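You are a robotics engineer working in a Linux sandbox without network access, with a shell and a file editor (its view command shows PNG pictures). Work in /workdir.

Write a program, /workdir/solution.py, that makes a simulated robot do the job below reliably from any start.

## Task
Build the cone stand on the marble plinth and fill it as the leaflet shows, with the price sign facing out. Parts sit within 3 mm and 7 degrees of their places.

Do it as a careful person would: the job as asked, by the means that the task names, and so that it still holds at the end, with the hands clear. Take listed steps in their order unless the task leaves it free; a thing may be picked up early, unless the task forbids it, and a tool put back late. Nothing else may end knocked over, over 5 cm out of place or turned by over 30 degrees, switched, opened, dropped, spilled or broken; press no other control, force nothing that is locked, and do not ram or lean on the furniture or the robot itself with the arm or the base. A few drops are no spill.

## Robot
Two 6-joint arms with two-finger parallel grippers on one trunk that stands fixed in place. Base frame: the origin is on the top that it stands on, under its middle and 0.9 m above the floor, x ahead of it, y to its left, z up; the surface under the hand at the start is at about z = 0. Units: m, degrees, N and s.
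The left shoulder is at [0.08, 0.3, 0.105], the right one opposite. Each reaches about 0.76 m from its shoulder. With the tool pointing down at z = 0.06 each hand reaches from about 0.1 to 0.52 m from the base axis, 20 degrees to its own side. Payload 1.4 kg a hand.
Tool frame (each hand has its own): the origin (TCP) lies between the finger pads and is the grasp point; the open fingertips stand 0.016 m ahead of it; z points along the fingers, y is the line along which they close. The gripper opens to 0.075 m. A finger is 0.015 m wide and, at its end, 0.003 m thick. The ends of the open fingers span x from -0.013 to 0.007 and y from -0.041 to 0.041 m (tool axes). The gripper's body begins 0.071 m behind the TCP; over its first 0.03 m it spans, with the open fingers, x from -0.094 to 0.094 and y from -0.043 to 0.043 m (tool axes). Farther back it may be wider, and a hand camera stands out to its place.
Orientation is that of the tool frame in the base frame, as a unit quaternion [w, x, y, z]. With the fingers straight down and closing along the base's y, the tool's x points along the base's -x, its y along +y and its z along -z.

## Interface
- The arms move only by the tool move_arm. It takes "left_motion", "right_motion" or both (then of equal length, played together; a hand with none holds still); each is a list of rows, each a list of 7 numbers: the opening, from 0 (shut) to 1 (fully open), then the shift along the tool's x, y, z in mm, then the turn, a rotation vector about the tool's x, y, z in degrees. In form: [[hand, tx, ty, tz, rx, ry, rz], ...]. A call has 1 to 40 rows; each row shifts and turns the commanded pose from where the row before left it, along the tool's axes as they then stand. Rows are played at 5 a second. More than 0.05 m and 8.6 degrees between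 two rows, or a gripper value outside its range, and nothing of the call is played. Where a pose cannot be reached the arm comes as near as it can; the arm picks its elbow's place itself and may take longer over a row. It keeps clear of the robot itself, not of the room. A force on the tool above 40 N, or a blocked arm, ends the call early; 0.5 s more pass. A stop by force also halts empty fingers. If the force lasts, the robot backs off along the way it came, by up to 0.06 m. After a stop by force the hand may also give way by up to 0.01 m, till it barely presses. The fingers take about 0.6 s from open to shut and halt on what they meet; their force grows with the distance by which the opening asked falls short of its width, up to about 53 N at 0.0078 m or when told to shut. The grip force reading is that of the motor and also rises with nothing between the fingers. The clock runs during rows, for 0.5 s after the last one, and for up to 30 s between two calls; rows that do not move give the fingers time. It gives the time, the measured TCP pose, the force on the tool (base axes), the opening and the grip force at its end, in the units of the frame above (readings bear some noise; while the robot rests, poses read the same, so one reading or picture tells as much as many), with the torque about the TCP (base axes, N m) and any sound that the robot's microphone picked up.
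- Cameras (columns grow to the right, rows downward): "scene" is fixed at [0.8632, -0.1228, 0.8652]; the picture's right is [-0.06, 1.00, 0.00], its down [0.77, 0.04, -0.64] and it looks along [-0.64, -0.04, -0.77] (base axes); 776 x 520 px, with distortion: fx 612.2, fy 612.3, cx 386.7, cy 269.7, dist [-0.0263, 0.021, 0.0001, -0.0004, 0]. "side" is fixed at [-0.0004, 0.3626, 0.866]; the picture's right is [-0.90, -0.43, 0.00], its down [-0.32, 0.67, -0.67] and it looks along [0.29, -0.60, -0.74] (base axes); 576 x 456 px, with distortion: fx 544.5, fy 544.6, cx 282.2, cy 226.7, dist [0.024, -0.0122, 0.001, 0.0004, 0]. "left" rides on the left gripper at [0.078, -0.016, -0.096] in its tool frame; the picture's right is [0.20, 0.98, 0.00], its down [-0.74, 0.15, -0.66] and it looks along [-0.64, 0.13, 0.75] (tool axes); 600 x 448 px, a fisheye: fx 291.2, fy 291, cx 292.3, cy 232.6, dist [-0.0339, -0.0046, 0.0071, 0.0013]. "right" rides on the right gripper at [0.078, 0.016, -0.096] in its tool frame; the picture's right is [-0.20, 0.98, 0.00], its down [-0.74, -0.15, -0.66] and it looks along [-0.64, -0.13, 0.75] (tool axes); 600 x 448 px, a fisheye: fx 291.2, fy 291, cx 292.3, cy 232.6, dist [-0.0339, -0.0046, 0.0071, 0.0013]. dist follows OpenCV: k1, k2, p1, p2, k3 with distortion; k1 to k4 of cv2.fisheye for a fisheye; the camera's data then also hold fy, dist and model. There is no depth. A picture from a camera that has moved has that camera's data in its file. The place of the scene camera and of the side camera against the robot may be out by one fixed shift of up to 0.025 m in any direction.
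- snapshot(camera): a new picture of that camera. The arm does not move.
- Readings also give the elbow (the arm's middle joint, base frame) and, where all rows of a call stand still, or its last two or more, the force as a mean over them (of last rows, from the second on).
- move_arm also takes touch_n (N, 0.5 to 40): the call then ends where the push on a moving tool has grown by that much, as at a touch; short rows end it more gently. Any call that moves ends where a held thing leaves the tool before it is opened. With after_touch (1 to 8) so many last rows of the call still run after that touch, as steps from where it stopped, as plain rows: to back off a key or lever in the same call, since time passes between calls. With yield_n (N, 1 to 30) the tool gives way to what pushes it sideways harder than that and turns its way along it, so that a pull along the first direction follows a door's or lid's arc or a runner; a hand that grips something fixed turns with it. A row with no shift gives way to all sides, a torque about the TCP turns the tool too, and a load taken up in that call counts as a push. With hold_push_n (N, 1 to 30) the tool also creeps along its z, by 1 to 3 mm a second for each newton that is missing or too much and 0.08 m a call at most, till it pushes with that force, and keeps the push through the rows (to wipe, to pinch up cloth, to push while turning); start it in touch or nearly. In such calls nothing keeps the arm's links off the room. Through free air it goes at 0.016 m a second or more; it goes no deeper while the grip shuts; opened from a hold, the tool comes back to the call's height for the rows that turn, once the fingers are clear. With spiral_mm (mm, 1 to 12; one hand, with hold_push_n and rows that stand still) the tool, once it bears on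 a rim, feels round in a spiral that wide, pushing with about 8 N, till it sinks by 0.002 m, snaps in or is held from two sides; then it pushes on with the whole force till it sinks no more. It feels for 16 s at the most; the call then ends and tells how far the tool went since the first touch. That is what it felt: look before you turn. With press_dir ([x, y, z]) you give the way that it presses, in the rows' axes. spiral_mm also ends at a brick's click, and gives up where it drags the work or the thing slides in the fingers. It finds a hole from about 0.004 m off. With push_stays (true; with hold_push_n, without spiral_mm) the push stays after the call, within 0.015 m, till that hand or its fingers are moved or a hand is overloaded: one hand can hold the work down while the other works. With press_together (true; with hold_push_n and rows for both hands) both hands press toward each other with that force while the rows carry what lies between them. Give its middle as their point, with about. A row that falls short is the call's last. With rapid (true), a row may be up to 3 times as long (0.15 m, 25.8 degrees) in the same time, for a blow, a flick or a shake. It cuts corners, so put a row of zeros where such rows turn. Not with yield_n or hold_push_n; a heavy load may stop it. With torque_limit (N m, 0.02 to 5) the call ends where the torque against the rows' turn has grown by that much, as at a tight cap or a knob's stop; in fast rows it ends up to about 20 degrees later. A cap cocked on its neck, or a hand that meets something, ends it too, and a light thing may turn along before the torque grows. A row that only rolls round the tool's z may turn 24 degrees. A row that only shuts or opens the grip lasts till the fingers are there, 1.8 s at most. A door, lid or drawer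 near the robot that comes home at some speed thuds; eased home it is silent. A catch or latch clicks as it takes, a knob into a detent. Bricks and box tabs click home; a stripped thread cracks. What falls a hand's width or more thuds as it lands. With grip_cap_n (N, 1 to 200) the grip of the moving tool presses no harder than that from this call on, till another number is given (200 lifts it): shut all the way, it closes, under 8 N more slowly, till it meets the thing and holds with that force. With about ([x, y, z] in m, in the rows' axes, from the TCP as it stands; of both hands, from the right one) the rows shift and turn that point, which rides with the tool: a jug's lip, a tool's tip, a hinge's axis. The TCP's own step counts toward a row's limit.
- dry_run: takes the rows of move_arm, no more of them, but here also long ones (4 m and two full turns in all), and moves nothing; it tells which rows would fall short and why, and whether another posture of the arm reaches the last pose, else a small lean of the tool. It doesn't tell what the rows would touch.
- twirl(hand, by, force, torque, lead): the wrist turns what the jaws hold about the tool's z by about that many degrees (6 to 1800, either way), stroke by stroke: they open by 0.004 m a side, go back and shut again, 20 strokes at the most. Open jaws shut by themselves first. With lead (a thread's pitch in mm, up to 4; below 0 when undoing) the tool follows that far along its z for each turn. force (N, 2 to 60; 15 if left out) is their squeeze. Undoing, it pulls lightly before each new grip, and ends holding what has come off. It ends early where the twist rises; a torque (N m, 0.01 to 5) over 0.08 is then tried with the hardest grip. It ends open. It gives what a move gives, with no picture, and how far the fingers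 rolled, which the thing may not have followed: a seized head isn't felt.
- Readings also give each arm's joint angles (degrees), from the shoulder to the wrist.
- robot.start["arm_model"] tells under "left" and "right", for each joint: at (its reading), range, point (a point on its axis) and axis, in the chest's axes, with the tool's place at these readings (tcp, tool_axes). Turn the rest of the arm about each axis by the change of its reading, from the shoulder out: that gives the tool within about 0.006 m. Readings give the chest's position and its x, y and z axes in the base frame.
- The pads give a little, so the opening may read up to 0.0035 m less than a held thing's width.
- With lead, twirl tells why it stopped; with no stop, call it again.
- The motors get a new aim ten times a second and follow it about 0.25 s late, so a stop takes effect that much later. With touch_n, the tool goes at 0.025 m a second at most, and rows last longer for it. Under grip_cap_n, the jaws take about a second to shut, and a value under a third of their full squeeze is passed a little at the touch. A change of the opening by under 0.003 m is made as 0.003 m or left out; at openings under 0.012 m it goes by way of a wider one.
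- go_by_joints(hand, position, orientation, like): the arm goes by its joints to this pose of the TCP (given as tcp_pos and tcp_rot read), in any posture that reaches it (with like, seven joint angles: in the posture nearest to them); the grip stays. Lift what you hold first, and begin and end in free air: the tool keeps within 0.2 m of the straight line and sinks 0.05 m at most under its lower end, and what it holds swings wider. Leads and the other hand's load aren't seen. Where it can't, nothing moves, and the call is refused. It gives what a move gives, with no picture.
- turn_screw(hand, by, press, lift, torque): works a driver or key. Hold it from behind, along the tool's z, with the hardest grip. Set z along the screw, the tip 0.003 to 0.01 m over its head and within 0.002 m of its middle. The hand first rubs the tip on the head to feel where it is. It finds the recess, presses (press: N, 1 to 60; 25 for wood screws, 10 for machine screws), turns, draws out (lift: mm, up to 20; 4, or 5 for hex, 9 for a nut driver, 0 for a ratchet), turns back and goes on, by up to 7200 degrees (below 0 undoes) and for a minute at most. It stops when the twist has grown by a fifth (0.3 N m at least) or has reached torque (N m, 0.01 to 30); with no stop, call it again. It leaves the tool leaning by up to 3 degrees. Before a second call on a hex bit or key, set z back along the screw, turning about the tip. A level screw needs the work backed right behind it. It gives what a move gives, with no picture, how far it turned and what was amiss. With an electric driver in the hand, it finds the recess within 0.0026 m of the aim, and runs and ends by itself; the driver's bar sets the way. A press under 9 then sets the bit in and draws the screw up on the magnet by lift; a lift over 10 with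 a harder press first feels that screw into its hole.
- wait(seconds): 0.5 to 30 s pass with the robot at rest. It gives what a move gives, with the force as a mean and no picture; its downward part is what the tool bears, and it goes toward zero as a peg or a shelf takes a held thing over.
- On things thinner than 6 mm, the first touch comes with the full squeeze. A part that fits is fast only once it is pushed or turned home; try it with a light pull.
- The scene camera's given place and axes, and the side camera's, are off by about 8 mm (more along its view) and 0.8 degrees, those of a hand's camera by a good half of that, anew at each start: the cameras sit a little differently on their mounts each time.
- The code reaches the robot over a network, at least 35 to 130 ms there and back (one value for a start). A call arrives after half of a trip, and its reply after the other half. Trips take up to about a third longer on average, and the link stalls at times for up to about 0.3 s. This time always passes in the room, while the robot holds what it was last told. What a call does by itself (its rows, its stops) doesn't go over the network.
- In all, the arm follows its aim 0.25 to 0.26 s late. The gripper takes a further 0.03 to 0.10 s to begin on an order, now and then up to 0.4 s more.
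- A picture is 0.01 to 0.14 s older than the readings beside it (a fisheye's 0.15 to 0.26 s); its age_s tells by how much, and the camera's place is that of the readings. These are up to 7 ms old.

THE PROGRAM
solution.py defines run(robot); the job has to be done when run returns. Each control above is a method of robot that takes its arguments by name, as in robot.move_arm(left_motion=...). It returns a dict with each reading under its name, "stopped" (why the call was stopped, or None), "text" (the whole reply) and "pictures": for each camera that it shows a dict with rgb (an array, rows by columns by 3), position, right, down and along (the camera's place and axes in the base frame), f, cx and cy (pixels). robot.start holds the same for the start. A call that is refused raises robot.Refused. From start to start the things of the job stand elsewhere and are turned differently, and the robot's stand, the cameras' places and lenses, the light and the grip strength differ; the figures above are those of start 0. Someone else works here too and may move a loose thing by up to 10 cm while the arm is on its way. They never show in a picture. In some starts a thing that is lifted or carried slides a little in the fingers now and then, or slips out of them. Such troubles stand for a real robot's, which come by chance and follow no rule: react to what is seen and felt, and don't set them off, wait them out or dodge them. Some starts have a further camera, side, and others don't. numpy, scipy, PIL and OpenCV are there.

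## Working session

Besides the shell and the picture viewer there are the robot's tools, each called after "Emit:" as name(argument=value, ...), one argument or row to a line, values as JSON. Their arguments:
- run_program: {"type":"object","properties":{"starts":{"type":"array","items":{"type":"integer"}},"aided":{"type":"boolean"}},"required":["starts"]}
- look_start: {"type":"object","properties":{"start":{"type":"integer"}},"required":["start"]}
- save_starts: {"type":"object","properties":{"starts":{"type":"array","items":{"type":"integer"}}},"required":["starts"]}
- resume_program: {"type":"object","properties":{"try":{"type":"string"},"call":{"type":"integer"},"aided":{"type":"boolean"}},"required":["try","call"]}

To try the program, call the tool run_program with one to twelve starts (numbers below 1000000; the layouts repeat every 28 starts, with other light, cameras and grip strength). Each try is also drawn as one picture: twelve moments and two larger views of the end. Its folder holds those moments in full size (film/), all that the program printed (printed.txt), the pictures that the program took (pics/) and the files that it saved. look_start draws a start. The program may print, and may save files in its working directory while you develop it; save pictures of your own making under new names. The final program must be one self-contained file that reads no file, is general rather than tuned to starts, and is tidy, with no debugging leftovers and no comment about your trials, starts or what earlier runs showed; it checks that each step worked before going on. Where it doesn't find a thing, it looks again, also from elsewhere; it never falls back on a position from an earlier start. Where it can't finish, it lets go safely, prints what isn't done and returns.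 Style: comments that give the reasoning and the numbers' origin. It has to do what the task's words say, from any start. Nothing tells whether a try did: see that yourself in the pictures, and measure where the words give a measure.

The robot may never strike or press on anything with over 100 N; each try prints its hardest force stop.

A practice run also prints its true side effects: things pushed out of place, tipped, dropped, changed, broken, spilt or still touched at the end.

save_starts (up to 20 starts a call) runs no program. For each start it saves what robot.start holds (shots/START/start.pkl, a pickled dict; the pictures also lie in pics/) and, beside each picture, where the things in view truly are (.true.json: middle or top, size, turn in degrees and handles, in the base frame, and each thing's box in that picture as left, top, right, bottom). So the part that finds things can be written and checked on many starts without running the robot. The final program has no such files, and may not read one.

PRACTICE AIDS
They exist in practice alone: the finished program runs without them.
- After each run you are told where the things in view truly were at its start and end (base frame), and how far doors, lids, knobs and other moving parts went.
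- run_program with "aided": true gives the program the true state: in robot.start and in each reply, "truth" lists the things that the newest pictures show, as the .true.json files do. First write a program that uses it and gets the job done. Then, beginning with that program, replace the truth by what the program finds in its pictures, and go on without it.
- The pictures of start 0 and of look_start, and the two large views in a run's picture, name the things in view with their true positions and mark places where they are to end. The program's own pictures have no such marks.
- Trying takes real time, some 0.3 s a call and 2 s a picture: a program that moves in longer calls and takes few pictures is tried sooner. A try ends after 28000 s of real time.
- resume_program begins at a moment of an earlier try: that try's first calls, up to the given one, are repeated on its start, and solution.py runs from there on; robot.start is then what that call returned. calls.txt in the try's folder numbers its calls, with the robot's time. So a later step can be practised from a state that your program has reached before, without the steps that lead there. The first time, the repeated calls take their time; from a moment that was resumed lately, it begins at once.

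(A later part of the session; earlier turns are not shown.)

View /workdir/runs/010_start0/film.png

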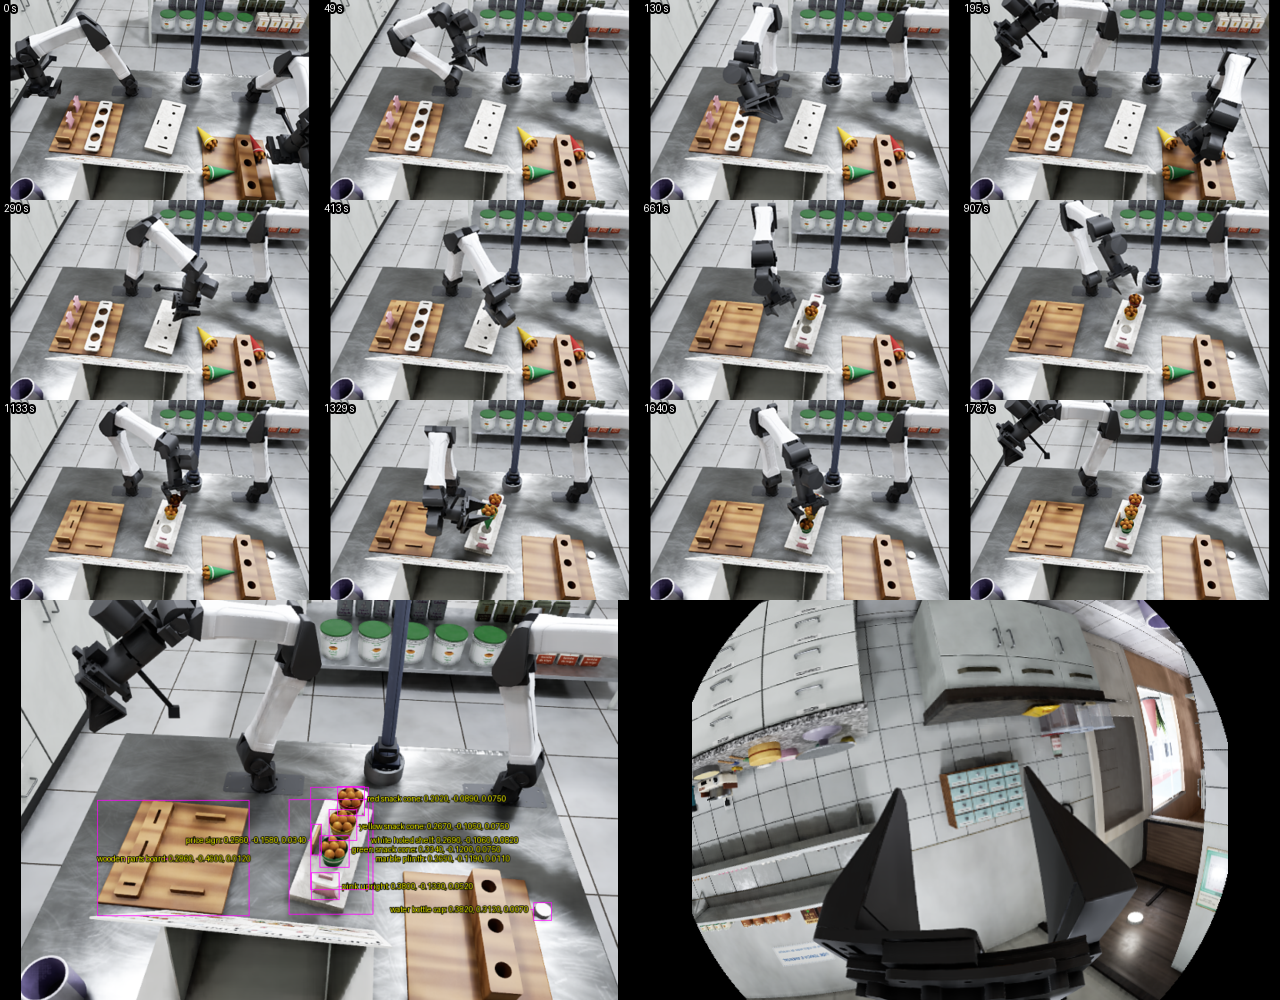

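```bash
cd /workdir; cut -c1-260 runs/010_start0/printed.txt | head -150
```

```text
#6 27s look s DET[pl [ 261.5 -116.8    0. ] 170/170] DET[pabo [ 279.4 -468.9   -0. ] 109/120] DET[yeco [318.1  39.1  26.9] 87/96] DET[grco [475.2  82.   26.4] 87/96]
#9 49s look r pl+170/170(3) DET[cobo [452.8 159.9  -0. ] 126/142]
#14 80s look l DET[reco [355.1 244.6  23.8] 47/55]
#16 86s look l
#20 109s look r pl+170/170(5)
#23 122s look r pl+149/165(2) DET[le [ 531.3 -246.     0. ] 70/74]
#25 130s look r pl+65/65(1)
#25 130s CALIBRATE
#30 157s look l pl+155/156(4)
#32 163s look l pl+137/150(4)
#35 175s look l pl+155/161(4)
#38 186s look l pl+162/164(2)
#41 201s look l pl+97/97(1) cobo+142/145(10) DET[boca [367.1 315.5  -0. ] 39/40]
#44 215s look l cobo+125/136(2)
#47 227s look l cobo+134/143(1) boca?10/29(3)>15/28(9)
#52 255s look r pl+116/121(9)
#55 265s look r pl+139/150(2)
#58 278s look r pl+155/161(2)
#61 290s look r pl+151/160(2)
#64 302s look r pl+39/40(0) pabo+70/74(4) seup?44/74(2)>43/73(2)
#67 315s look r pabo+90/96(4)
#70 333s look r pabo+49/55(5)
right [-5.78, -1.23, -2.04, 0.02, -0.96, 0.82] [0.57, -0.29, -0.07, -1.05, -0.14, 2.75] [0.0, 0.14, 0.05, 0.28, 0.36, 0.0] [0.04, -0.08, -0.06, 0.04, -0.14, -0.07] [-4.7, -0.81, 1.23, 0.21, -0.05, 0.06]
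left [6.21, -0.49, -3.36, 0.27, -1.0, 0.64] [0.45, 0.22, 0.54, 4.53, -0.21, -0.03] [0.0, 0.06, -0.0, 0.62, 0.42, 0.0] [-0.0, -0.0, -0.0, -0.0, -0.0, -0.0] [-0.13, 0.46, 2.85, -0.23, 0.18, 0.16]
   pl [ 259.2 -117.3    0.1] pabo [ 286.4 -459.    -0.1] cobo [436.5 164.9  -0. ] le [ 528.1 -237.6   -0. ] sh [ 287.9 -408.2   28.6] fiup [ 295.  -528.5   55.1] seup [ 204.7 -526.5   55.2] prsi [ 385.3 -531.    37.1] reco [342.2 248.2  26.7] yeco [311.   46.7
#70 333s plan first upright 7.0 right direct 0s
#70 333s plan first upright 7.0 right direct 0s
#70 333s plan second upright 7.0 right direct 0s
#70 333s plan second upright 7.0 right direct 0s
#73 351s look r seup+82/83(3)
#73 351s plan second upright 7.0 right direct 0s
#73 351s PICK second upright right at [ 205.  -526.5   55.2] grasp [-0.8  0.  26.9] y [0. 1. 0.] z [ 0.3  0.  -1. ] w 6.0 tool z [ 0.3 -0.  -1. ]
#76 361s look r pl+56/56(1) seup+67/83(2)
#78 363s look r pl+45/47(0) seup+68/82(1)
#81 366s look r pl+32/34(0) seup+71/82(1)
#84 371s look r pl+46/47(0) seup+61/70(1) local [ 6.2  0.1 25.4] | slid [0. 0. 0. 0. 0. 0.] sd [1.  0.4 0.9 0.2 0.6 0.4]
#84 371s   held gap 5.4 grip 53
#84 371s plan second upright 9.0 right direct 0s
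#84 371s PLACE second upright goal [150.  -79.2  52.6]
#88 392s look r pl+159/160(2) seup+61/69(0) | slid [-0.   0.2  0.1  0.3  0.2 -0.3] sd [0.8 0.3 1.  0.2 0.6 0.3] at [ 1.8 -0.9 29.7  0.5  0.1 -0.1]
#89 392s look r pl+159/160(0) seup+63/69(0) | slid [-0.1  0.2  0.1  0.3  0.2 -0.4] sd [0.7 0.2 0.9 0.2 0.5 0.3] at [ 1.8 -0.9 29.7  0.5  0.1 -0.2]
#92 395s look r pl+155/155(1) seup+62/69(0) | slid [-0.1  0.2  0.2  0.3  0.2 -0.3] sd [0.7 0.2 0.9 0.2 0.4 0.3] at [-0.8  0.2 16.2 -0.2 -0.1 -0. ]
#95 399s look r pl+138/150(0) seup+49/50(0) | slid [-0.1  0.2  0.1  0.3  0.4 -0.2] sd [0.8 0.3 1.1 0.3 0.7 0.4] at [-0.2  0.5  0.5 -0.4 -0.6  0.1]
#99 404s look r pl+150/159(2) seup+85/100(0)
#101 412s look r pl+104/121(3) seup+74/83(8)
#101 412s sits second upright True [ 0.5  0.3 -1.2 -0.  -0.1  0.4]
#101 412s plan first upright 7.0 right direct 0s
#104 425s look r fiup+71/81(3)
#104 425s plan first upright 7.0 right direct 0s
#104 425s PICK first upright right at [ 295.5 -528.5   55.3] grasp [-0.8  0.  26.9] y [0. 1. 0.] z [ 0.3  0.  -1. ] w 6.0 tool z [ 0.3 -0.  -1. ]
#108 437s look r fiup+78/82(2)
#110 439s look r fiup+76/83(2)
#113 442s look r fiup+74/82(1)
#116 447s look r fiup+61/66(0) local [ 5.  -0.1 24.2] | slid [ 0. -0.  0. -0. -0. -0.] sd [1.  0.4 0.9 0.2 0.6 0.4]
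#116 447s   held gap 5.1 grip 53
#116 447s plan first upright 9.0 right direct 0s
#116 447s PLACE first upright goal [ 374.7 -128.2   52.6]
#119 462s look r pl+104/113(2) fiup+61/68(0) | slid [-0.1  0.1  0.   0.4  0.2 -0.1] sd [0.8 0.3 1.  0.2 0.6 0.4] at [ 2.1 -2.2 32.5  0.1 -0.1 -0.3]
#121 463s look r pl+108/115(1) fiup+60/68(0) | slid [-0.1  0.1  0.1  0.3  0.2 -0.1] sd [0.7 0.2 1.  0.2 0.5 0.3] at [ 1.  -0.6 27.4  0.4  0.2 -0.1]
#124 466s look r pl+112/120(0) fiup+64/68(0) | slid [-0.1  0.1  0.2  0.3  0.2 -0.2] sd [0.7 0.2 0.9 0.2 0.5 0.3] at [ 0.3  0.2 16.1 -0.3 -0.1  0.2]
#127 470s look r pl+103/117(0) fiup+47/47(0) | slid [-0.   0.2  0.1  0.3  0.2 -0.4] sd [0.8 0.3 1.1 0.3 0.8 0.4] at [ 0.9  0.2  0.2  0.   0.2 -0.6]
#131 475s look r pl+103/116(1) fiup+68/89(1)
#133 485s look r pl+84/96(4) fiup+75/83(7)
#133 485s sits first upright True [-0.1  0.4 -0.6 -0.1 -0.  -0. ]
#136 502s look r sh+187/190(7)
#136 502s plan shelf 7.0 right direct 0s
#136 502s PICK shelf right at [ 288.5 -408.1   28.8] grasp [-0.8  0.   2.9] y [0. 1. 0.] z [ 0.3  0.  -1. ] w 57.0 tool z [ 0.3 -0.  -1. ]
#139 511s look r pl+31/31(1) sh+152/160(1)
#141 513s look r pl+28/28(1) sh+150/158(1)
#144 516s look r sh+136/156(7)
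#146 518s look r sh+138/158(2)
#149 522s look r pl+27/27(0) sh+124/147(0) local [-0.6  0.1  2.3] | slid [ 0.  0.  0. -0. -0.  0.] sd [0.6 0.4 0.3 0.3 0.1 0.1]
#149 522s   held gap 57.4 grip 53
#149 522s plan shelf 9.0 right direct 0s
#149 522s PLACE shelf goal [ 262.5 -103.5   82.1]
#152 536s look r pl+29/30(1) sh+103/146(0) | slid [ 0.  -0.   0.1 -0.   0.  -0. ] sd [0.3 0.3 0.3 0.3 0.1 0.1] at [ 1.4  4.6 33.8 -0.2  0.2  0.1]
#154 538s look r pl+31/33(4) sh+99/147(0) | slid [ 0.  -0.   0.1 -0.1  0.  -0. ] sd [0.3 0.2 0.3 0.3 0.1 0.1] at [-0.3  1.7 33.4 -0.4  0.3  0.1]
#158 542s look r pl+25/27(0) sh+115/147(0) | slid [ 0.  -0.   0.1 -0.1  0.  -0. ] sd [0.3 0.2 0.3 0.2 0.1 0.1] at [-0.7 -0.5 21.8  0.1 -0.1 -0.1]
#161 546s look r pl+37/46(0) sh-64/134(12)>67/133(19)>69/133(22) | slid [ 0.  -0.   0.1 -0.1  0.  -0. ] sd [0.8 0.8 0.8 0.5 0.5 0.5] at [-0.3  1.1  1.5  0.   0.1 -0.3]
#165 552s look r pl+67/77(1) sh?79/146(0)>52/146(15)>56/152(18)
#167 558s look r pl+58/69(1) sh+136/176(0)
#167 558s sits shelf True [-0.5  1.   0.1 -0.1  0.   0.1]
#172 590s look l pl+112/112(1) yeco+91/94(2)
#172 590s plan yellow cone 6.0 left direct 1s
#172 590s PICK yellow cone left at [311.3  46.7  26.8] grasp [ 2.9  0.  44.8] y [-0. -1. -0.] z [-1.   0.  -0.3] w 55.0 tool z [-0. -0. -1.]
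#175 602s look l yeco+91/91(4)
#177 604s look l yeco+87/89(2)
#180 607s look l yeco+82/87(2)
#183 612s look l yeco+79/81(2) local [43.  -0.  12.8] | slid [ 0. -0.  0. -0. -0. -0.] sd [0.7 0.7 0.6 0.3 0.5 2. ]
#183 612s   held gap 52.8 grip 13
#183 612s plan yellow cone 8.5 left direct 1s
#183 612s PLACE yellow cone goal [ 262.7 -103.5   67.2]
#186 624s look l pl?0/0(-1) yeco+79/82(0) | slid [ 0.3 -0.1 -0.5 -0.  -0.4  0.1] sd [0.8 0.6 0.7 0.3 0.5 2.2] at [-1.7 -1.  92.8  0.8  0.6  0.2]
#188 626s look l pl?0/0(-1) yeco+75/81(0) | slid [ 0.3 -0.1 -0.5 -0.  -0.3  0.1] sd [0.7 0.6 0.7 0.3 0.4 2.2] at [ 0.7 -0.6 94.8  0.2  0.1  0.1]
#191 630s look l pl+29/29(1) yeco+71/76(1) | slid [ 0.5 -0.  -0.7 -0.  -0.2  0. ] sd [0.4 0.4 0.3 0.2 0.3 2.2] at [-1.8  0.4 28.4 -0.   0.2 -0.3]
#196 638s look l pl+69/76(2) yeco+78/84(1)
#201 663s look r pl+70/75(2) yeco+66/72(3)
#201 663s sits yellow cone False [ 0.8  0.5  5.7 -1.6 -0.2 -0.3]
#201 663s plan yellow cone 6.4 right direct 1s
#201 663s PICK yellow cone right at [ 263.7 -103.3   72.9] grasp [ 2.1  0.  36.1] y [0. 1. 0.] z [-0.7  0.  -0.7] w 54.0 tool z [-0.   0.7 -0.7]
#204 671s look r pl+41/47(1) yeco?0/0(-1)
#206 673s look r pl+43/46(1) yeco?0/0(-1)
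#209 676s look r pl+40/49(0) yeco?0/0(-1)
#212 685s look r pl?21/37(0) yeco?0/0(-1) local [-22.2   0.   24.9] | slid [ 0.  0.  0.  0. -0.  0.] sd [1.  1.  1.1 1.9 1.7 2. ] at [-0.6 -0.6 96.9 -2.2  0.5 -0.5]
#212 685s   held gap 49.9 grip 11
#212 685s plan yellow cone 8.7 right direct 1s
#212 685s PLACE yellow cone goal [ 262.7 -103.4   67.2]
#214 688s look r pl?25/43(0)>26/44(0)>28/47(0) yeco?0/0(-1) | slid [ 0.  0.  0.  0. -0.  0.] sd [1.3 1.3 1.3 2.1 1.8 2.2] at [ 2.6  2.1 93.1 -1.1  0.2 -0.2]
#216 689s look r pl?24/43(0)>25/45(0)>25/43(1) yeco?0/0(-1) | slid [ 0.  0.  0.  0. -0.  0.] sd [1.3 1.3 1.3 2.1 1.8 2.2] at [ 1.4  0.  95.8 -0.1 -0.4  0.3]
#218 692s look r pl+34/48(1) yeco?0/0(-1) | slid [ 0.  0.  0.  0. -0.  0.] sd [1.3 1.3 1.3 2.1 1.9 2.2] at [-1.1 -0.1 32.   0.4 -0.3  0.2]
#223 700s look r pl+47/53(1) yeco?0/0(-1)
#225 706s look r pl+84/84(2) yeco+63/74(1)
#225 706s sits yellow cone False [-0.1  0.8  5.2 -0.7  0.5 -0. ]
#225 706s plan yellow cone 6.6 right direct 1s
#225 706s PICK yellow cone right at [ 262.8 -102.6   72.4] grasp [ 2.1  0.  36.1] y [0. 1. 0.] z [-0.7  0.  -0.7] w 54.0 tool z [-0.   0.7 -0.7]
#228 715s look r pl+43/47(0) yeco?0/0(-1)
#230 717s look r pl+40/45(0) yeco?0/0(-1)
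#234 722s look r pl+39/49(1) yeco?0/0(-1)
#237 730s look r pl?22/43(1) yeco?0/0(-1) local [-22.7  -0.   25.6] | slid [ 0.  0.  0.  0. -0.  0.] sd [1.  1.  1.1 1.9 1.7 2. ] at [ 0.9  1.  98.4 -1.1  1.   0.1]
#237 730s   held gap 49.9 grip 10
#237 730s plan yellow cone 8.7 right direct 1s
#237 730s PLACE yellow cone goal [ 262.7 -103.4   67.2]
#239 733s look r pl?24/46(1)>25/46(2)>25/46(2) yeco?0/0(-1) | slid [ 0.  0.  0.  0. -0.  0.] sd [1.3 1.3 1.3 2.1 1.8 2.2] at [ 5.   4.3 93.7 -1.1  0.5 -0.2]
#241 735s look r pl+25/41(2) yeco?0/0(-1) | slid [ 0.  0.  0.  0. -0.  0.] sd [1.3 1.3 1.3 2.1 1.8 2.2] at [-0.8  0.5 96.1 -0.1 -0.5  0.3]
#244 739s look r pl+34/49(0) yeco?0/0(-1) | slid [ 0.  0.  0.  0. -0.  0.] sd [1.3 1.3 1.3 2.1 1.9 2.2] at [ 0.5 -0.2 29.1  0.4 -0.2  0.1]
#249 747s look r pl+47/52(1) yeco?0/0(-1)
#251 753s look r pl+74/87(2) yeco+60/69(3)
#251 753s sits yellow cone False [ 0.2  0.3  5.7 -2.2  2.  -0.2]
#251 753s plan yellow cone 6.5 right direct 1s
#251 753s PICK yellow cone right at [ 262.9 -103.2   72.9] grasp [ 2.1  0.  36.1] y [0. 1. 0.] z [-0.7  0.  -0.7] w 54.0 tool z [-0.1  0.7 -0.7]
#254 761s look r pl+41/46(1) yeco?0/0(-1)
#256 763s look r pl+42/49(0) yeco?0/0(-1)
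#258 765s look r pl+53/70(1) yeco?0/0(-1)
#261 774s look r pl?22/37(1) yeco?0/0(-1) local [-22.1   0.   25.5] | slid [-0. -0. -0. -0.  0. -0.] sd [1.  1.  1.1 1.9 1.7 2. ] at [-0.4  0.2 97.8 -2.5  2.4 -0.1]
#261 774s   held gap 49.6 grip 8
#261 774s plan yellow cone 8.7 right direct 1s
#261 774s PLACE yellow cone goal [ 262.7 -103.5   67.2]
#263 777s look r pl+26/43(1) yeco?0/0(-1) | slid [-0. -0. -0. -0.  0. -0.] sd [1.3 1.3 1.3 2.1 1.8 2.2] at [ 4.9  4.6 93.4 -1.4  0.1  0.1]
#265 778s look r pl?22/41(1)>23/42(2)>24/43(2) sh?50/85(1)>55/84(28) yeco?0/0(-1) | slid [-0. -0. -0. -0.  0. -0.] sd [1.3 1.3 1.3 2.1 1.8 2.2] at [ 1.1 -0.7 95.2  0.  -0.5  0.1]
#268 783s look r pl+39/58(1) yeco?0/0(-1) | slid [-0. -0. -0. -0.  0. -0.] sd [1.3 1.3 1.3 2.1 1.9 2.2] at [-1.2 -0.2 28.5  0.2  0.6  0.1]
#273 791s look r pl+44/51(1) yeco?0/0(-1)
#275 798s look r pl+91/104(4) yeco+41/57(1)
#275 798s sits yellow cone True [ 1.   0.4  2.6 -2.2  2.  -0.1]
#279 816s look l reco+86/95(5)
#279 816s plan red cone -6.3 left direct 1s
#279 816s PICK red cone left at [341.9 247.8  26.8] grasp [12.1  0.  47.2] y [-0. -1. -0.] z [-1.   0.  -0.3] w 55.0 tool z [-0.1 -0.7 -0.7]
#282 824s look l pl+68/70(1) reco+85/91(2)
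#284 826s look l pl+66/69(0) reco+82/91(2)
#286 829s look l pl+53/58(0) reco+79/89(2)
#289 834s look l pl+69/69(1) reco+81/84(1) local [43.  -0.2 24.4] | slid [ 0. -0.  0. -0. -0. -0.] sd [0.6 0.6 0.7 0.4 0.5 2. ]
```

```bash
cd /workdir; cut -c1-240 runs/010_start0/printed.txt | sed -n '150,400p' | grep -v "^#[0-9]* [0-9]*s look" 
```

```text
#289 834s   held gap 54.1 grip 12
#289 834s plan red cone 8.5 left direct 1s
#289 834s PLACE red cone goal [196.5 -89.1  67.2]
#309 895s sits red cone False [ 0.3 -0.3  5.7 -0.5  0.1  0. ]
#309 895s plan red cone 6.3 right direct 1s
#309 895s PICK red cone right at [196.7 -89.3  72.9] grasp [ 1.5  0.  46.6] y [-0. -1. -0.] z [-0.5  0.  -0.9] w 55.0 tool z [ 0.3  0.4 -0.9]
#321 926s   held gap 53.8 grip 9
#321 926s plan red cone 8.9 right direct 1s
#321 926s PLACE red cone goal [196.3 -89.   67.2]
#336 958s sits red cone False [-1.2  0.6  4.9 -0.4  0.  -0.4]
#336 958s plan red cone 6.3 right direct 1s
#336 958s PICK red cone right at [195.2 -88.1  72.1] grasp [ 1.5  0.  46.6] y [-0. -1. -0.] z [-0.5  0.  -0.9] w 55.0 tool z [ 0.1  0.5 -0.9]
#349 989s   held gap 53.3 grip 11
#349 989s plan red cone 8.9 right direct 1s
#349 989s PLACE red cone goal [196.2 -89.   67.2]
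#363 1014s sits red cone False [ 0.2  0.8  5.7 -0.4 -0.1  0.1]
#363 1014s plan red cone 6.3 right direct 1s
#363 1014s PICK red cone right at [196.5 -88.3  72.8] grasp [ 1.5  0.  46.6] y [-0. -1. -0.] z [-0.5  0.  -0.9] w 55.0 tool z [ 0.4  0.3 -0.9]
#374 1040s   held gap 53.1 grip 12
#374 1040s plan red cone 8.9 right direct 1s
#374 1040s PLACE red cone goal [196.4 -89.3  67.2]
#387 1064s sits red cone False [-1.   0.4  5.4 -0.7  0.1  0.1]
#387 1064s plan red cone 6.3 right direct 1s
#387 1064s PICK red cone right at [195.4 -88.6  72.6] grasp [ 1.5  0.  46.6] y [-0. -1. -0.] z [-0.5  0.  -0.9] w 55.0 tool z [ 0.4  0.3 -0.9]
#399 1090s   held gap 53.3 grip 14
#399 1090s plan red cone 8.9 right direct 1s
#399 1090s PLACE red cone goal [196.5 -89.3  67.2]
#413 1114s sits red cone False [-0.1  0.2  5.1  0.5  0.5  0.1]
#413 1114s plan red cone 6.3 right direct 1s
#413 1114s PICK red cone right at [196.4 -89.1  72.3] grasp [ 1.5  0.  46.6] y [-0. -1. -0.] z [-0.5  0.  -0.9] w 55.0 tool z [ 0.5  0.2 -0.9]
#424 1139s   held gap 53.1 grip 13
#424 1139s plan red cone 8.9 right direct 1s
#424 1139s PLACE red cone goal [196.5 -89.2  67.2]
#439 1174s sits red cone False [-0.6  0.8  5.3 -0.8  0.1  0.1]
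#439 1174s plan red cone 6.3 right direct 1s
#439 1174s PICK red cone right at [196.1 -88.3  72.5] grasp [ 1.5  0.  46.6] y [-0. -1. -0.] z [-0.5  0.  -0.9] w 55.0 tool z [ 0.4  0.3 -0.9]
#450 1205s   held gap 53.4 grip 13
#450 1205s plan red cone 8.9 right direct 1s
#450 1205s PLACE red cone goal [196.4 -89.2  67.2]
#463 1228s sits red cone True [-0.3  0.6  4.8 -0.8  0.2 -0.2]
#469 1262s plan green cone 3.3 right direct 1s
#469 1262s PICK green cone right at [468.3  91.3  27.4] grasp [ 8.7  0.  46.3] y [0. 1. 0.] z [-1.   0.  -0.3] w 56.0 tool z [ 0.5  0.2 -0.9]
#486 1312s   held gap 52.6 grip 10
#486 1312s plan green cone 6.1 right direct 1s
#486 1312s PLACE green cone goal [ 329.2 -118.2   67.3]
#501 1348s sits green cone False [ 0.9  0.3  5.5 -0.5  0.2 -0.2]
#501 1348s plan green cone 6.3 right direct 1s
#501 1348s PICK green cone right at [ 330.3 -118.    72.8] grasp [ 1.5  0.  46.6] y [-0. -1. -0.] z [-0.5  0.  -0.9] w 55.0 tool z [ 0.4  0.3 -0.9]
#513 1376s   held gap 52.3 grip 12
#513 1376s plan green cone 8.9 right direct 1s
#513 1376s PLACE green cone goal [ 329.4 -118.3   67.3]
#528 1403s sits green cone False [ 0.6  0.4  5.4 -0.6 -0.   0.2]
#528 1403s plan green cone 6.3 right direct 1s
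#528 1403s PICK green cone right at [ 330.2 -118.    72.7] grasp [ 1.5  0.  46.6] y [-0. -1. -0.] z [-0.5  0.  -0.9] w 55.0 tool z [ 0.4  0.3 -0.9]
#540 1428s   held gap 53.3 grip 14
#540 1428s plan green cone 8.9 right direct 0s
#540 1428s PLACE green cone goal [ 329.5 -118.3   67.3]
#554 1459s sits green cone False [-0.6 -0.8  5.5 -0.6 -0.1 -0.1]
#554 1459s plan green cone 6.3 right direct 1s
#554 1459s PICK green cone right at [ 328.9 -119.    72.8] grasp [ 1.5  0.  46.6] y [-0. -1. -0.] z [-0.5  0.  -0.9] w 55.0 tool z [ 0.4  0.3 -0.9]
#567 1488s   held gap 52.3 grip 11
#567 1488s plan green cone 8.9 right direct 0s
#567 1488s PLACE green cone goal [ 329.6 -118.3   67.4]
#581 1513s sits green cone False [ 1.1  0.4  5.4 -0.7  0.   0. ]
#581 1513s plan green cone 6.3 right direct 1s
#581 1513s PICK green cone right at [ 330.9 -118.1   72.7] grasp [ 1.5  0.  46.6] y [-0. -1. -0.] z [-0.5  0.  -0.9] w 55.0 tool z [ 0.4  0.3 -0.9]
#591 1536s   held gap 53.3 grip 13
#591 1536s plan green cone 8.9 right direct 0s
#591 1536s PLACE green cone goal [ 329.6 -118.3   67.4]
#607 1569s sits green cone False [ 0.8  0.8  5.1 -0.8  0.3 -0.3]
#607 1569s plan green cone 6.3 right direct 1s
#607 1569s PICK green cone right at [ 330.6 -117.6   72.4] grasp [ 1.5  0.  46.6] y [-0. -1. -0.] z [-0.5  0.  -0.9] w 55.0 tool z [ 0.4  0.3 -0.9]
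#620 1597s   held gap 51.8 grip 11
#620 1597s plan green cone 8.9 right direct 1s
#620 1597s PLACE green cone goal [ 329.6 -118.    67.4]
#635 1626s sits green cone False [-0.1  0.1  5.1 -1.2  0.   0.2]
#635 1626s plan green cone 6.3 right direct 1s
#635 1626s PICK green cone right at [ 329.7 -118.    72.4] grasp [ 1.5  0.  46.6] y [-0. -1. -0.] z [-0.5  0.  -0.9] w 55.0 tool z [ 0.4  0.3 -0.9]
#646 1652s   held gap 53.8 grip 9
#646 1652s plan green cone 8.9 right direct 0s
#646 1652s PLACE green cone goal [ 329.7 -118.1   67.4]
#661 1685s sits green cone True [-0.3  1.   4.8 -0.9  0.2  0. ]
#664 1695s plan price sign 6.8 right direct 0s
#664 1695s PICK price sign right at [ 386.6 -529.3   36.9] grasp [ 0.  -2.1 19.1] y [-1. -0. -0.] z [ 0.   0.7 -0.7] w 57.0 tool z [ 0.7 -0.  -0.7]
#676 1712s   held gap 57.0 grip 53
#676 1712s plan price sign 8.8 right direct 0s
#676 1712s PLACE price sign goal [ 251.8 -156.4   35.3]
#701 1775s sits price sign True [-1.  -0.5 -0.3  0.5 -0.  -0.3]
right [-4.9, -1.3, -2.12, -0.06, -1.07, 0.84] [0.58, 0.06, -0.26, -0.94, -0.07, 2.66] [0.0, 0.06, 0.07, 0.34, 0.69, 0.0] [-0.0, 0.0, -0.0, -0.0, -0.0, 0.0] [-5.42, -0.7, 1.75, 0.32, 0.04, -0.02]
left [6.48, -0.1, -3.81, 0.22, -1.13, 0.69] [0.48, 0.38, 0.41, 4.47, -0.18, 0.06] [0.0, 0.04, 0.03, 0.63, 0.58, 0.0] [0.0, 0.0, -0.0, -0.0, -0.0, 0.0] [-0.34, 0.86, 3.14, -0.2, 0.09, 0.21]
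   pl [ 260.3 -116.9    0.3] pabo [ 288.1 -457.6   -0.2] cobo [437.2 165.8  -0.1] le [ 529.8 -237.5   -0. ] sh [ 263.1 -103.2   82.3] fiup [ 375.5 -127.6   52.7] seup [150.7 -78.3  52.4] prsi [ 250.7 -156.2   35. ] reco [196.5 -88.7  72.9] 
real 2503 s, cpu 135 s
```

```bash
cd /workdir; cut -c1-240 runs/010_start5/printed.txt | head -150
```

```text
#7 33s look s DET[pl [ 187.  -149.8    0. ] 170/170] DET[cobo [371.8 148.5  -0. ] 155/176] DET[reco [244.9 114.1  16.8] 77/88] DET[yeco [331.  240.1  26. ] 48/54] DET[grco [446.6  59.3  23.4] 80/96]
#10 52s look r pl+168/170(6)
#12 58s look r pl+20/20(1) DET[le [ 524.3 -249.6   -0. ] 105/131]
#14 64s look r pl+79/79(5)
#16 71s look r pl+113/123(3)
#19 88s look r pl+95/108(4) DET[pabo [ 287.4 -455.2   -0. ] 102/112]
#21 94s look r pl+170/170(3)
#21 94s CALIBRATE
#25 119s look l pl+130/135(6) prsi+39/68(11)>51/56(81)
#28 129s look l pl+131/134(7) prsi+50/107(5)>92/128(62)
#31 140s look l pl+156/160(3)
#34 152s look l pl+166/170(5)
#37 168s look l pl+144/151(3) cobo+108/124(8) DET[boca [375.8 319.2  -0. ] 36/40]
#39 177s look l cobo+105/123(2)
#42 189s look l pl+132/132(1) cobo+117/131(3)
#47 212s look r pl+146/156(1)
#50 224s look r pl+144/146(10)
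#53 236s look r pl+108/113(5)
#56 249s look r pl+155/157(9)
#59 261s look r pl+32/32(1) pabo+48/52(7)
#61 268s look r pl+81/81(1) pabo+62/72(3)
#64 280s look r pl+87/89(2) pabo+71/86(3)
right [-10.76, -0.9, 0.09, 0.11, -0.75, 0.83] [0.58, 0.01, -0.05, -4.15, -0.35, -0.56] [0.0, 0.08, 0.03, 0.41, 0.51, 0.0] [0.03, -0.06, 0.01, 0.11, -0.05, 0.07] [2.86, 6.72, 1.64, 0.07, -0.1, -0.17]
left [6.56, -0.24, -4.03, 0.31, -0.82, 0.78] [0.54, 0.32, -0.83, 3.29, -0.8, -3.1] [0.0, 0.05, 0.13, 0.31, 0.62, 0.0] [-0.0, -0.0, -0.0, 0.0, -0.0, -0.0] [4.17, -3.61, 1.63, -0.25, 0.31, 0.2]
   pl [ 214.2 -147.1    0.1] pabo [ 285.  -452.3   -0.1] cobo [390.8 147.1  -0. ] le [ 531.6 -239.     0. ] sh [ 287.6 -402.    28.6] fiup [ 291.7 -522.5   54.8] seup [ 201.7 -518.4   54.2] prsi [ 382.  -527.5   36.3] reco [274.9 103.4  27.
#64 280s plan first upright 7.0 right direct 0s
#64 280s plan first upright 3.1 right direct 0s
#64 280s plan second upright 7.0 right direct 0s
#64 280s plan second upright 5.6 right direct 0s
#67 296s look r fiup+70/81(2)
#67 296s plan first upright 7.0 right direct 0s
#67 296s PICK first upright right at [ 291.7 -522.6   54.6] grasp [-0.8  0.  26.9] y [0. 1. 0.] z [ 0.3  0.  -1. ] w 6.0 tool z [ 0.3 -0.  -1. ]
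#71 312s look r fiup+70/79(2)
#73 314s look r fiup+63/68(3)
#75 316s look r fiup+70/80(1)
#78 319s look r fiup+73/83(1)
#81 324s look r fiup+59/68(1) local [ 5.7 -0.5 25.5] | slid [ 0.  0.  0.  0. -0.  0.] sd [0.9 0.4 0.9 0.3 0.5 0.4]
#81 324s   held gap 5.3 grip 58
#81 324s plan first upright 9.0 right direct 0s
#81 324s PLACE first upright goal [234.  -33.1  52.6]
#84 341s look r pl+153/157(4) fiup+59/66(4) | slid [-1.2  0.2 -0.5  0.5  0.8 -1. ] sd [0.7 0.3 1.  0.2 0.6 0.4] at [-0.7  0.5 29.4  1.2 -0.5 -0.9]
#85 341s look r pl+153/157(1) fiup+62/67(1) | slid [-1.2  0.2 -0.8  0.6  0.7 -1.1] sd [0.6 0.2 0.9 0.2 0.5 0.3] at [-0.7  0.5 29.1  1.2 -0.5 -1. ]
#89 346s look r pl+147/153(1) fiup+58/67(2) | slid [-1.2  0.2 -0.8  0.4  1.  -0.9] sd [0.6 0.2 0.9 0.2 0.4 0.3] at [ 0.1  0.6 15.7 -0.2 -0.2  0.2]
#92 350s look r pl+141/148(0) fiup+40/49(1) | slid [-1.4  0.1 -1.   0.3  1.4 -0.4] sd [0.7 0.3 1.  0.3 0.6 0.4] at [-0.5 -0.   1.1 -0.1 -0.8  0.9]
#96 356s look r pl+147/156(1) fiup+77/88(1)
#98 364s look r pl+115/126(3) fiup+78/88(3)
#98 364s sits first upright True [ 0.2 -0.1 -0.5 -0.4  0.5  1.3]
#98 364s plan second upright 5.7 right direct 0s
#101 378s look r pl+27/27(1) seup+75/84(2)
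#101 378s plan second upright 5.7 right direct 0s
#101 378s PICK second upright right at [ 201.6 -518.4   54.7] grasp [ 0.  0. 27.] y [0. 1. 0.] z [ 0.  0. -1.] w 6.0 tool z [ 0. -0. -1.]
#104 387s look r pl+48/48(1) seup+58/69(3)
#106 389s look r pl+40/40(1) seup+57/74(1)
#109 392s look r pl+25/25(1) seup+57/75(2)
#112 397s look r pl+41/41(0) seup+51/57(1) local [ 0.1 -0.4 25.9] | slid [ 0.  0.  0.  0. -0. -0.] sd [0.7 0.4 1.  0.2 0.5 0.5]
#112 397s   held gap 5.0 grip 58
#112 397s plan second upright 7.8 right direct 0s
#112 397s PLACE second upright goal [ 222.6 -262.7   52.8]
#115 409s look r pl+122/127(1) seup+52/61(0) | slid [-0.3  0.1 -0.2  0.4  0.6 -0.1] sd [0.5 0.3 1.1 0.2 0.5 0.4] at [ 3.2 -0.8 30.   0.5 -0.9 -0.3]
#117 410s look r pl+124/130(1) seup+41/58(0) | slid [-0.2  0.1 -0.2  0.4  0.6 -0.1] sd [0.5 0.3 1.1 0.2 0.4 0.3] at [ 0.6  1.  29.4  0.3 -0.3 -0.3]
#121 415s look r pl+111/126(3) seup+48/58(1) | slid [-0.3  0.1 -0.5  0.3  0.5 -0. ] sd [0.4 0.3 1.  0.2 0.3 0.3] at [-0.3  0.6 15.5  0.1  0.3  0.3]
#123 416s look r pl+118/124(0) seup+50/58(0) | slid [-0.2  0.2 -0.6  0.3  0.5  0. ] sd [0.4 0.2 1.  0.2 0.3 0.3] at [ 0.3 -0.1 16.1 -0.1 -0.2  0.1]
#126 421s look r pl+108/122(0) seup+36/41(1) | slid [-0.1 -0.1 -0.8  0.5  0.6  0.8] sd [0.5 0.3 1.2 0.3 0.5 0.6] at [ 0.5 -0.3 -0.9  0.3 -0.7  0.5]
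#130 426s look r pl+117/132(2) seup+56/71(1)
#132 435s look r pl+46/53(4) seup+64/90(3)
#132 435s sits second upright True [ 0.4 -0.7 -1.1 -0.4 -1.1  0.1]
#134 442s look r sh+171/180(7)
#134 442s plan shelf 7.0 right direct 0s
#134 442s PICK shelf right at [ 287.5 -402.5   28.6] grasp [-0.8  0.   2.9] y [0. 1. 0.] z [ 0.3  0.  -1. ] w 57.0 tool z [ 0.3 -0.  -1. ]
#137 452s look r pl+16/21(1) sh+145/159(3)
#139 454s look r sh+143/154(1)
#141 456s look r sh+136/154(1)
#144 460s look r sh+124/143(0) local [ 0.1 -0.1  2.2] | slid [-0.  0.  0. -0.  0.  0.] sd [0.6 0.4 0.4 0.4 0.1 0.2]
#144 460s   held gap 57.3 grip 59
#144 460s plan shelf 9.0 right direct 0s
#144 460s PLACE shelf goal [ 228.2 -148.    82.3]
#147 472s look r pl+53/75(1) sh+123/142(32)>126/143(33) | slid [-1.1  0.1 -4.4 -0.4  0.7  0.3] sd [0.3 0.2 0.3 0.3 0.1 0.1] at [ 2.3  0.4 29.2  0.4  0.4 -0.5]
#149 474s look r pl+62/76(0) sh+122/142(0) | slid [-1.2  0.1 -4.4 -0.4  0.7  0.3] sd [0.3 0.2 0.3 0.3 0.1 0.1] at [-0.4  0.7 33.6 -0.1  0.3  0.1]
#153 478s look r pl+58/74(0) sh+130/142(0) reco?26/48(1)>26/45(2) | slid [-1.2  0.1 -4.3 -0.4  0.7  0.3] sd [0.3 0.2 0.3 0.2 0.1 0.1] at [-0.2 -0.5 21.  -0.1  0.   0. ]
#156 483s look r pl+48/59(0) sh+111/129(0) | slid [-1.2  0.1 -4.2 -0.4  0.6  0.3] sd [0.3 0.3 0.4 0.3 0.1 0.1] at [ 0.3 -0.4  0.2  0.1  0.  -0.1]
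#160 488s look r pl+44/56(0) sh+97/144(0)
#162 497s look r pl+60/64(1) cobo?56/95(2)>60/92(14) sh+135/168(2)
#162 497s sits shelf True [ 0.1 -0.6  0.2  0.3 -0.  -0.2]
#167 524s look l pl+90/92(1) yeco+90/93(1)
#167 524s plan yellow cone 1.0 left via 2s
#167 524s PICK yellow cone left at [350.  235.   27.6] grasp [12.5  0.  34. ] y [0. 1. 0.] z [-1.  0. -0.] w 52.0 tool z [-0.2 -0.5 -0.8]
#170 532s look l pl+50/50(0) yeco+92/93(2)
#173 535s look l pl+49/49(1) yeco+88/91(0)
#176 539s look l pl+49/49(0) yeco+82/87(0)
#179 544s look l pl+49/49(0) reco+19/69(6)>59/67(217) yeco+78/86(1) grco?26/78(7)>36/76(62) local [-34.5   0.   12.1] | slid [ 0.  0. -0.  0.  0.  0.] sd [0.7 0.6 0.8 0.3 0.4 2. ]
#179 544s   held gap 50.2 grip 12
#179 544s plan yellow cone 3.6 left via 1s
#179 544s PLACE yellow cone stopover [376.6 -68.6  16.5]
#182 561s look l pl+47/48(0) yeco+77/86(2) grco+2/42(2)>38/43(1029) | slid [ 0.5 -0.1 -0.1  0.  -0.9 -0.1] sd [0.6 0.6 0.8 0.3 0.4 2.2]
#184 562s look l pl+44/45(0) yeco+77/86(1) | slid [ 0.6 -0.1 -0.2  0.  -1.  -0.1] sd [0.5 0.5 0.7 0.2 0.3 2.2]
#186 564s look l pl+55/55(0) yeco+78/86(0) | slid [ 0.7 -0.1 -0.3  0.  -1.1 -0.1] sd [0.5 0.4 0.6 0.2 0.2 2.2]
#191 571s look l pl+54/56(0) yeco+91/93(2)
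#197 603s look r pl+44/54(1) yeco+92/99(3)
#197 603s plan yellow cone 5.7 left direct 1s
#197 603s PICK yellow cone left at [376.4 -68.7  18. ] grasp [ 2.6  0.  45.5] y [-0. -1. -0.] z [-0.9  0.  -0.5] w 55.0 tool z [ 0.1 -0.4 -0.9]
#203 632s look l pl+36/39(2) yeco+98/99(1)
#206 635s look l pl+36/41(1) yeco+92/96(0)
#208 638s look l pl+31/34(2) yeco+89/96(1)
#210 639s look l pl+31/35(0) yeco+93/96(0)
#213 644s look l pl+37/41(1) yeco+92/93(0) local [39.3 -0.  23.2] | slid [ 0. -0.  0.  0.  0.  0.] sd [0.6 0.7 0.6 0.4 0.4 2. ]
#213 644s   held gap 53.9 grip 12
#213 644s plan yellow cone 8.7 left direct 0s
#213 644s PLACE yellow cone goal [ 228.8 -145.3   67.3]
#216 657s look l pl?0/2(-1) yeco+86/91(1) | slid [ 0.5 -0.  -0.8 -0.  -0.1  0. ] sd [0.7 0.6 0.5 0.4 0.4 2.2] at [-3.6 -0.9 89.9 -1.   1.5  0.3]
#218 658s look l pl?0/0(-1) yeco+84/90(0) | slid [ 0.5  0.  -0.9 -0.  -0.1  0. ] sd [0.6 0.5 0.5 0.3 0.3 2.2] at [-0.   0.3 95.1 -0.2  0.1  0. ]
#221 663s look l pl+31/32(0) yeco+69/75(0) | slid [ 0.6  0.  -1.  -0.  -0.2  0. ] sd [0.4 0.4 0.3 0.3 0.3 2.2] at [ 1.3  0.2 29.6  0.2 -0.2 -0.1]
#226 671s look l pl+57/59(1) yeco+72/81(1)
#232 702s look r pl+82/86(6) yeco+42/66(4)
#232 702s sits yellow cone False [ 0.2  0.   5.7  0.3 -0.8  0.1]
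#232 702s plan yellow cone 6.3 right direct 1s
#232 702s PICK yellow cone right at [ 229.1 -145.2   73. ] grasp [ 1.5  0.  46.6] y [-0. -1. -0.] z [-0.5  0.  -0.9] w 55.0 tool z [ 0.3  0.4 -0.9]
#235 713s look r pl+45/53(3) yeco+39/52(1)
#238 717s look r pl+54/57(2) yeco+41/54(2)
#241 720s look r pl+55/61(0) yeco+45/56(2)
#244 729s look r pl+28/34(1) yeco+80/88(0) local [20.9 -0.3 39.1] | slid [ 0.  0.  0.  0. -0. -0.] sd [0.6 0.6 0.7 0.4 0.4 2. ] at [  1.2  -0.8 101.3   0.7  -1.    0.2]
#244 729s   held gap 53.6 grip 11
#244 729s plan yellow cone 8.9 right direct 1s
#244 729s PLACE yellow cone goal [ 229.1 -145.    67.3]
#246 732s look r pl+29/34(0) yeco+85/88(0) | slid [ 0.   0.   0.1 -0.   0.1  0. ] sd [0.6 0.6 0.6 0.3 0.3 2.2] at [ 2.3 -0.4 97.9 -0.6 -0.2 -0.1]
#248 734s look r pl+28/35(1) yeco+84/88(0) | slid [-0.   0.   0.2 -0.   0.1  0. ] sd [0.5 0.5 0.5 0.3 0.3 2.2] at [ 1.2 -0.  95.3 -0.1 -0.1 -0.3]
#250 737s look r pl+39/42(1) yeco+61/69(0) | slid [ 0.   0.   0.2  0.   0.1 -0. ] sd [0.4 0.4 0.5 0.3 0.3 2.2] at [-0.2 -0.8 30.6 -0.1 -0.2  0.1]
#255 745s look r pl+47/53(1) yeco+45/53(1)
#257 753s look r pl+100/105(1) yeco+58/70(4)
#257 753s sits yellow cone False [-1.   0.4  5.3 -0.3 -0.4  0. ]
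#257 753s plan yellow cone 6.3 right direct 1s
#257 753s PICK yellow cone right at [ 229.5 -144.    72.6] grasp [ 1.5  0.  46.6] y [-0. -1. -0.] z [-0.5  0.  -0.9] w 55.0 tool z [ 0.3  0.4 -0.9]
#260 763s look r pl+43/51(2) yeco+43/52(1)
#262 765s look r pl+50/52(1) yeco+45/55(1)
#264 767s look r pl+51/56(1) yeco+45/56(1)
#267 776s look r pl+28/35(0) yeco+84/88(1) local [21.2 -0.1 39.7] | slid [ 0.  0.  0.  0. -0. -0.] sd [0.6 0.6 0.7 0.4 0.4 2. ] at [ -0.1  -1.  100.5  -0.3  -0.2  -0. ]
#267 776s   held gap 53.9 grip 9
#267 776s plan yellow cone 8.9 right direct 0s
#267 776s PLACE yellow cone goal [ 229.  -144.9   67.3]
#269 779s look r pl+29/35(2) yeco+84/88(0) | slid [-0.2 -0.1  0.5 -0.1  0.2  0. ] sd [0.6 0.6 0.7 0.3 0.3 2.2] at [ 1.8 -2.7 99.2 -0.5 -0.4 -0. ]
#271 780s look r pl+28/34(0) yeco+83/87(0) | slid [-0.2 -0.1  0.7 -0.1  0.2  0. ] sd [0.5 0.5 0.6 0.3 0.3 2.2] at [ 0.8 -0.  97.  -0.3 -0.1 -0.1]
#273 784s look r pl+40/42(0) yeco+63/68(0) | slid [-0.1 -0.1  0.6 -0.   0.2  0. ] sd [0.4 0.4 0.5 0.3 0.3 2.2] at [ 0.4  0.1 29.4  0.   0.  -0.1]
#278 792s look r pl+45/51(0) yeco+43/54(4)
#280 801s look r pl+104/106(0) yeco+65/75(6)
#280 801s sits yellow cone False [-0.4  0.2  5.3 -0.6 -0.1  0.1]
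#280 801s plan yellow cone 6.3 right direct 1s
#280 801s PICK yellow cone right at [ 229.3 -144.6   72.6] grasp [ 1.5  0.  46.6] y [-0. -1. -0.] z [-0.5  0.  -0.9] w 55.0 tool z [ 0.4  0.2 -0.9]
#283 808s look r pl+74/82(1) yeco+52/65(0)
#285 810s look r pl+73/80(0) yeco+51/66(0)
#287 813s look r pl+64/71(1) yeco+60/70(1)
#290 821s look r pl+27/35(1) yeco+84/88(0) local [21.6 -0.  39.7] | slid [-0.  0. -0. -0. -0. -0.] sd [0.5 0.6 0.6 0.4 0.3 2. ] at [ 0.7  0.  99.5 -0.9 -0.2  0.2]
```

```bash
cd /workdir; cut -c1-240 runs/010_start5/printed.txt | sed -n '150,400p' | grep -v "look.*slid" | tail -70; ls runs/010_start5 runs/010_start5/film; sed -n '528,545p' runs/010_start5/calls.txt | cut -c1-300
```

```text
#486 1332s sits red cone False [-0.9  0.1  5.9 -0.3 -2.8 -0. ]
#486 1332s plan red cone 6.3 right direct 1s
#486 1332s PICK red cone right at [232.3 -75.8  73.2] grasp [ 1.5  0.  46.6] y [-0. -1. -0.] z [-0.5  0.  -0.9] w 55.0 tool z [ 0.1  0.4 -0.9]
#489 1342s look r reco+34/48(0) yeco?15/30(1)>17/56(4)
something is in the way of the right hand
#496 1359s look r pl+64/76(4) reco+49/67(1)
#496 1359s sits red cone False [-0.9  0.1  5.9 -0.4 -2.9 -0. ]
#496 1359s plan red cone 6.3 right direct 1s
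#496 1359s PICK red cone right at [232.3 -75.8  73.2] grasp [ 1.5  0.  46.6] y [-0. -1. -0.] z [-0.5  0.  -0.9] w 55.0 tool z [ 0.1  0.4 -0.9]
#500 1371s look r reco+33/48(0) yeco?16/30(0)>18/56(2)
something is in the way of the right hand
#506 1383s look r pl+63/71(1) reco+55/72(0)
#506 1383s sits red cone False [-0.9  0.1  5.9 -0.4 -2.9 -0. ]
#506 1383s plan red cone 6.3 right direct 1s
#506 1383s PICK red cone right at [232.3 -75.8  73.1] grasp [ 1.5  0.  46.6] y [-0. -1. -0.] z [-0.5  0.  -0.9] w 55.0 tool z [ 0.1  0.4 -0.9]
#509 1392s look r reco+33/49(0) yeco?12/21(1)>28/28(530)
something is in the way of the right hand
#516 1410s look r pl+90/116(25) reco+65/74(1)
#516 1410s sits red cone False [-1.   0.1  5.8 -0.5 -2.9 -0. ]
#516 1410s plan red cone 6.3 right direct 1s
#516 1410s PICK red cone right at [232.1 -75.7  73.1] grasp [ 1.5  0.  46.6] y [-0. -1. -0.] z [-0.5  0.  -0.9] w 55.0 tool z [ 0.1  0.4 -0.9]
#520 1424s look r reco+32/49(0) yeco?15/31(1)>17/54(3)
something is in the way of the right hand
#526 1438s look r pl+107/117(1) reco+68/76(0)
#526 1438s sits red cone False [-1.   0.1  5.8 -0.5 -2.9 -0. ]
#526 1438s plan red cone 6.3 right direct 1s
#526 1438s PICK red cone right at [232.2 -75.7  73.1] grasp [ 1.5  0.  46.6] y [-0. -1. -0.] z [-0.5  0.  -0.9] w 55.0 tool z [ 0.1  0.4 -0.9]
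#529 1449s look r reco+33/49(0) yeco?15/29(0)>17/56(2)
something is in the way of the right hand
#535 1464s look r pl+85/96(4) reco+62/74(0)
#535 1464s sits red cone False [-1.   0.1  5.8 -0.5 -2.9 -0. ]
#535 1464s plan red cone 6.3 right direct 1s
#535 1464s PICK red cone right at [232.2 -75.7  73.1] grasp [ 1.5  0.  46.6] y [-0. -1. -0.] z [-0.5  0.  -0.9] w 55.0 tool z [ 0.1  0.4 -0.9]
#538 1474s look r reco+35/48(0) yeco?18/31(0)>21/36(3)
something is in the way of the right hand
#545 1487s look r pl+89/101(0) reco+44/59(0)
#545 1487s sits red cone False [-1.   0.1  5.8 -0.5 -2.9 -0. ]
#545 1487s plan red cone 6.3 right direct 1s
#545 1487s PICK red cone right at [232.2 -75.8  73.1] grasp [ 1.5  0.  46.6] y [-0. -1. -0.] z [-0.5  0.  -0.9] w 55.0 tool z [ 0.1  0.4 -0.9]
#548 1495s look r reco+34/49(0) yeco?14/28(1)>17/52(2)
something is in the way of the right hand
#555 1513s look r pl+111/125(4) reco+69/80(1)
#555 1513s sits red cone False [-1.   0.1  5.8 -0.5 -2.9 -0. ]
#555 1513s plan red cone 6.3 right direct 1s
#555 1513s PICK red cone right at [232.2 -75.6  73. ] grasp [ 1.5  0.  46.6] y [-0. -1. -0.] z [-0.5  0.  -0.9] w 55.0 tool z [ 0.1  0.4 -0.9]
#559 1525s look r reco+33/49(0) yeco?16/31(0)>17/56(2)
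something is in the way of the right hand
#565 1537s look r pl+48/60(1) reco+50/66(1)
#565 1537s sits red cone False [-1.   0.1  5.7 -0.5 -2.9 -0. ]
#565 1537s plan red cone 6.3 right direct 1s
#565 1537s PICK red cone right at [232.3 -75.7  73. ] grasp [ 1.5  0.  46.6] y [-0. -1. -0.] z [-0.5  0.  -0.9] w 55.0 tool z [ 0.1  0.4 -0.9]
#568 1546s look r reco+35/49(0)
something is in the way of the right hand
Traceback (most recent call last):
  File "solution.py", line 1808, in run
    main(job)
    ~~~~^^^^^
  File "solution.py", line 1815, in main
    job.build()
    ~~~~~~~~~^^
  File "solution.py", line 1726, in build
    self.bring(cone)
    ~~~~~~~~~~^^^^^^
  File "solution.py", line 1711, in bring
    raise Trouble(f'the {thing.name} is not in its place')
<run_path>.Trouble: the red cone is not in its place
right [-8.96, 1.27, -0.32, 0.03, -0.71, 0.99] [0.69, -0.16, -0.33, -3.84, -0.4, -0.6] [0.0, 0.08, 0.07, 0.12, 0.53, 0.0] [0.0, 0.0, 0.0, 0.0, 0.0, 0.0] [3.1, 6.7, 1.58, 0.2, 0.03, -0.04]
left [4.8, 2.05, -4.03, 0.32, -0.87, 0.98] [0.68, 0.45, -0.82, 3.37, -0.87, -3.05] [0.0, 0.04, 0.11, 0.37, 0.54, 0.0] [-0.0, -0.0, 0.0, 0.0, -0.0, 0.0] [4.25, -3.19, 1.63, -0.28, 0.27, 0.29]
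   pl [ 215.  -144.     0.3] pabo [ 286.8 -450.2   -0.2] cobo [390.6 151.1  -0.1] le [ 532.6 -234.     0. ] sh [ 229.4 -144.2   82.4] fiup [234.3 -29.6  52.7] seup [ 223.5 -259.6   52.8] prsi [ 384.  -524.7   37. ] reco [232.3 -75.7  73. ] 
real 2051 s, cpu 118 s
runs/010_start5:
calls.txt
film
film.png
log.pkl
pics
printed.txt
solution.py

runs/010_start5/film:
00_0s.png
01_58s.png
02_101s.png
03_162s.png
04_234s.png
05_341s.png
06_542s.png
07_753s.png
08_995s.png
09_1178s.png
10_1378s.png
11_1553s.png
528 1448.7 s move_arm
529 1448.8 s snapshot
530 1450.1 s move_arm
531 1451.5 s move_arm
532 1452.6 s move_arm
533 1455.0 s move_arm
534 1463.6 s move_arm
535 1463.7 s snapshot
536 1466.3 s move_arm
537 1474.5 s move_arm
538 1474.7 s snapshot
539 1476.7 s move_arm
540 1477.7 s move_arm
541 1479.2 s move_arm
542 1480.2 s move_arm
543 1482.7 s move_arm
544 1487.4 s move_arm
545 1487.5 s snapshot
```

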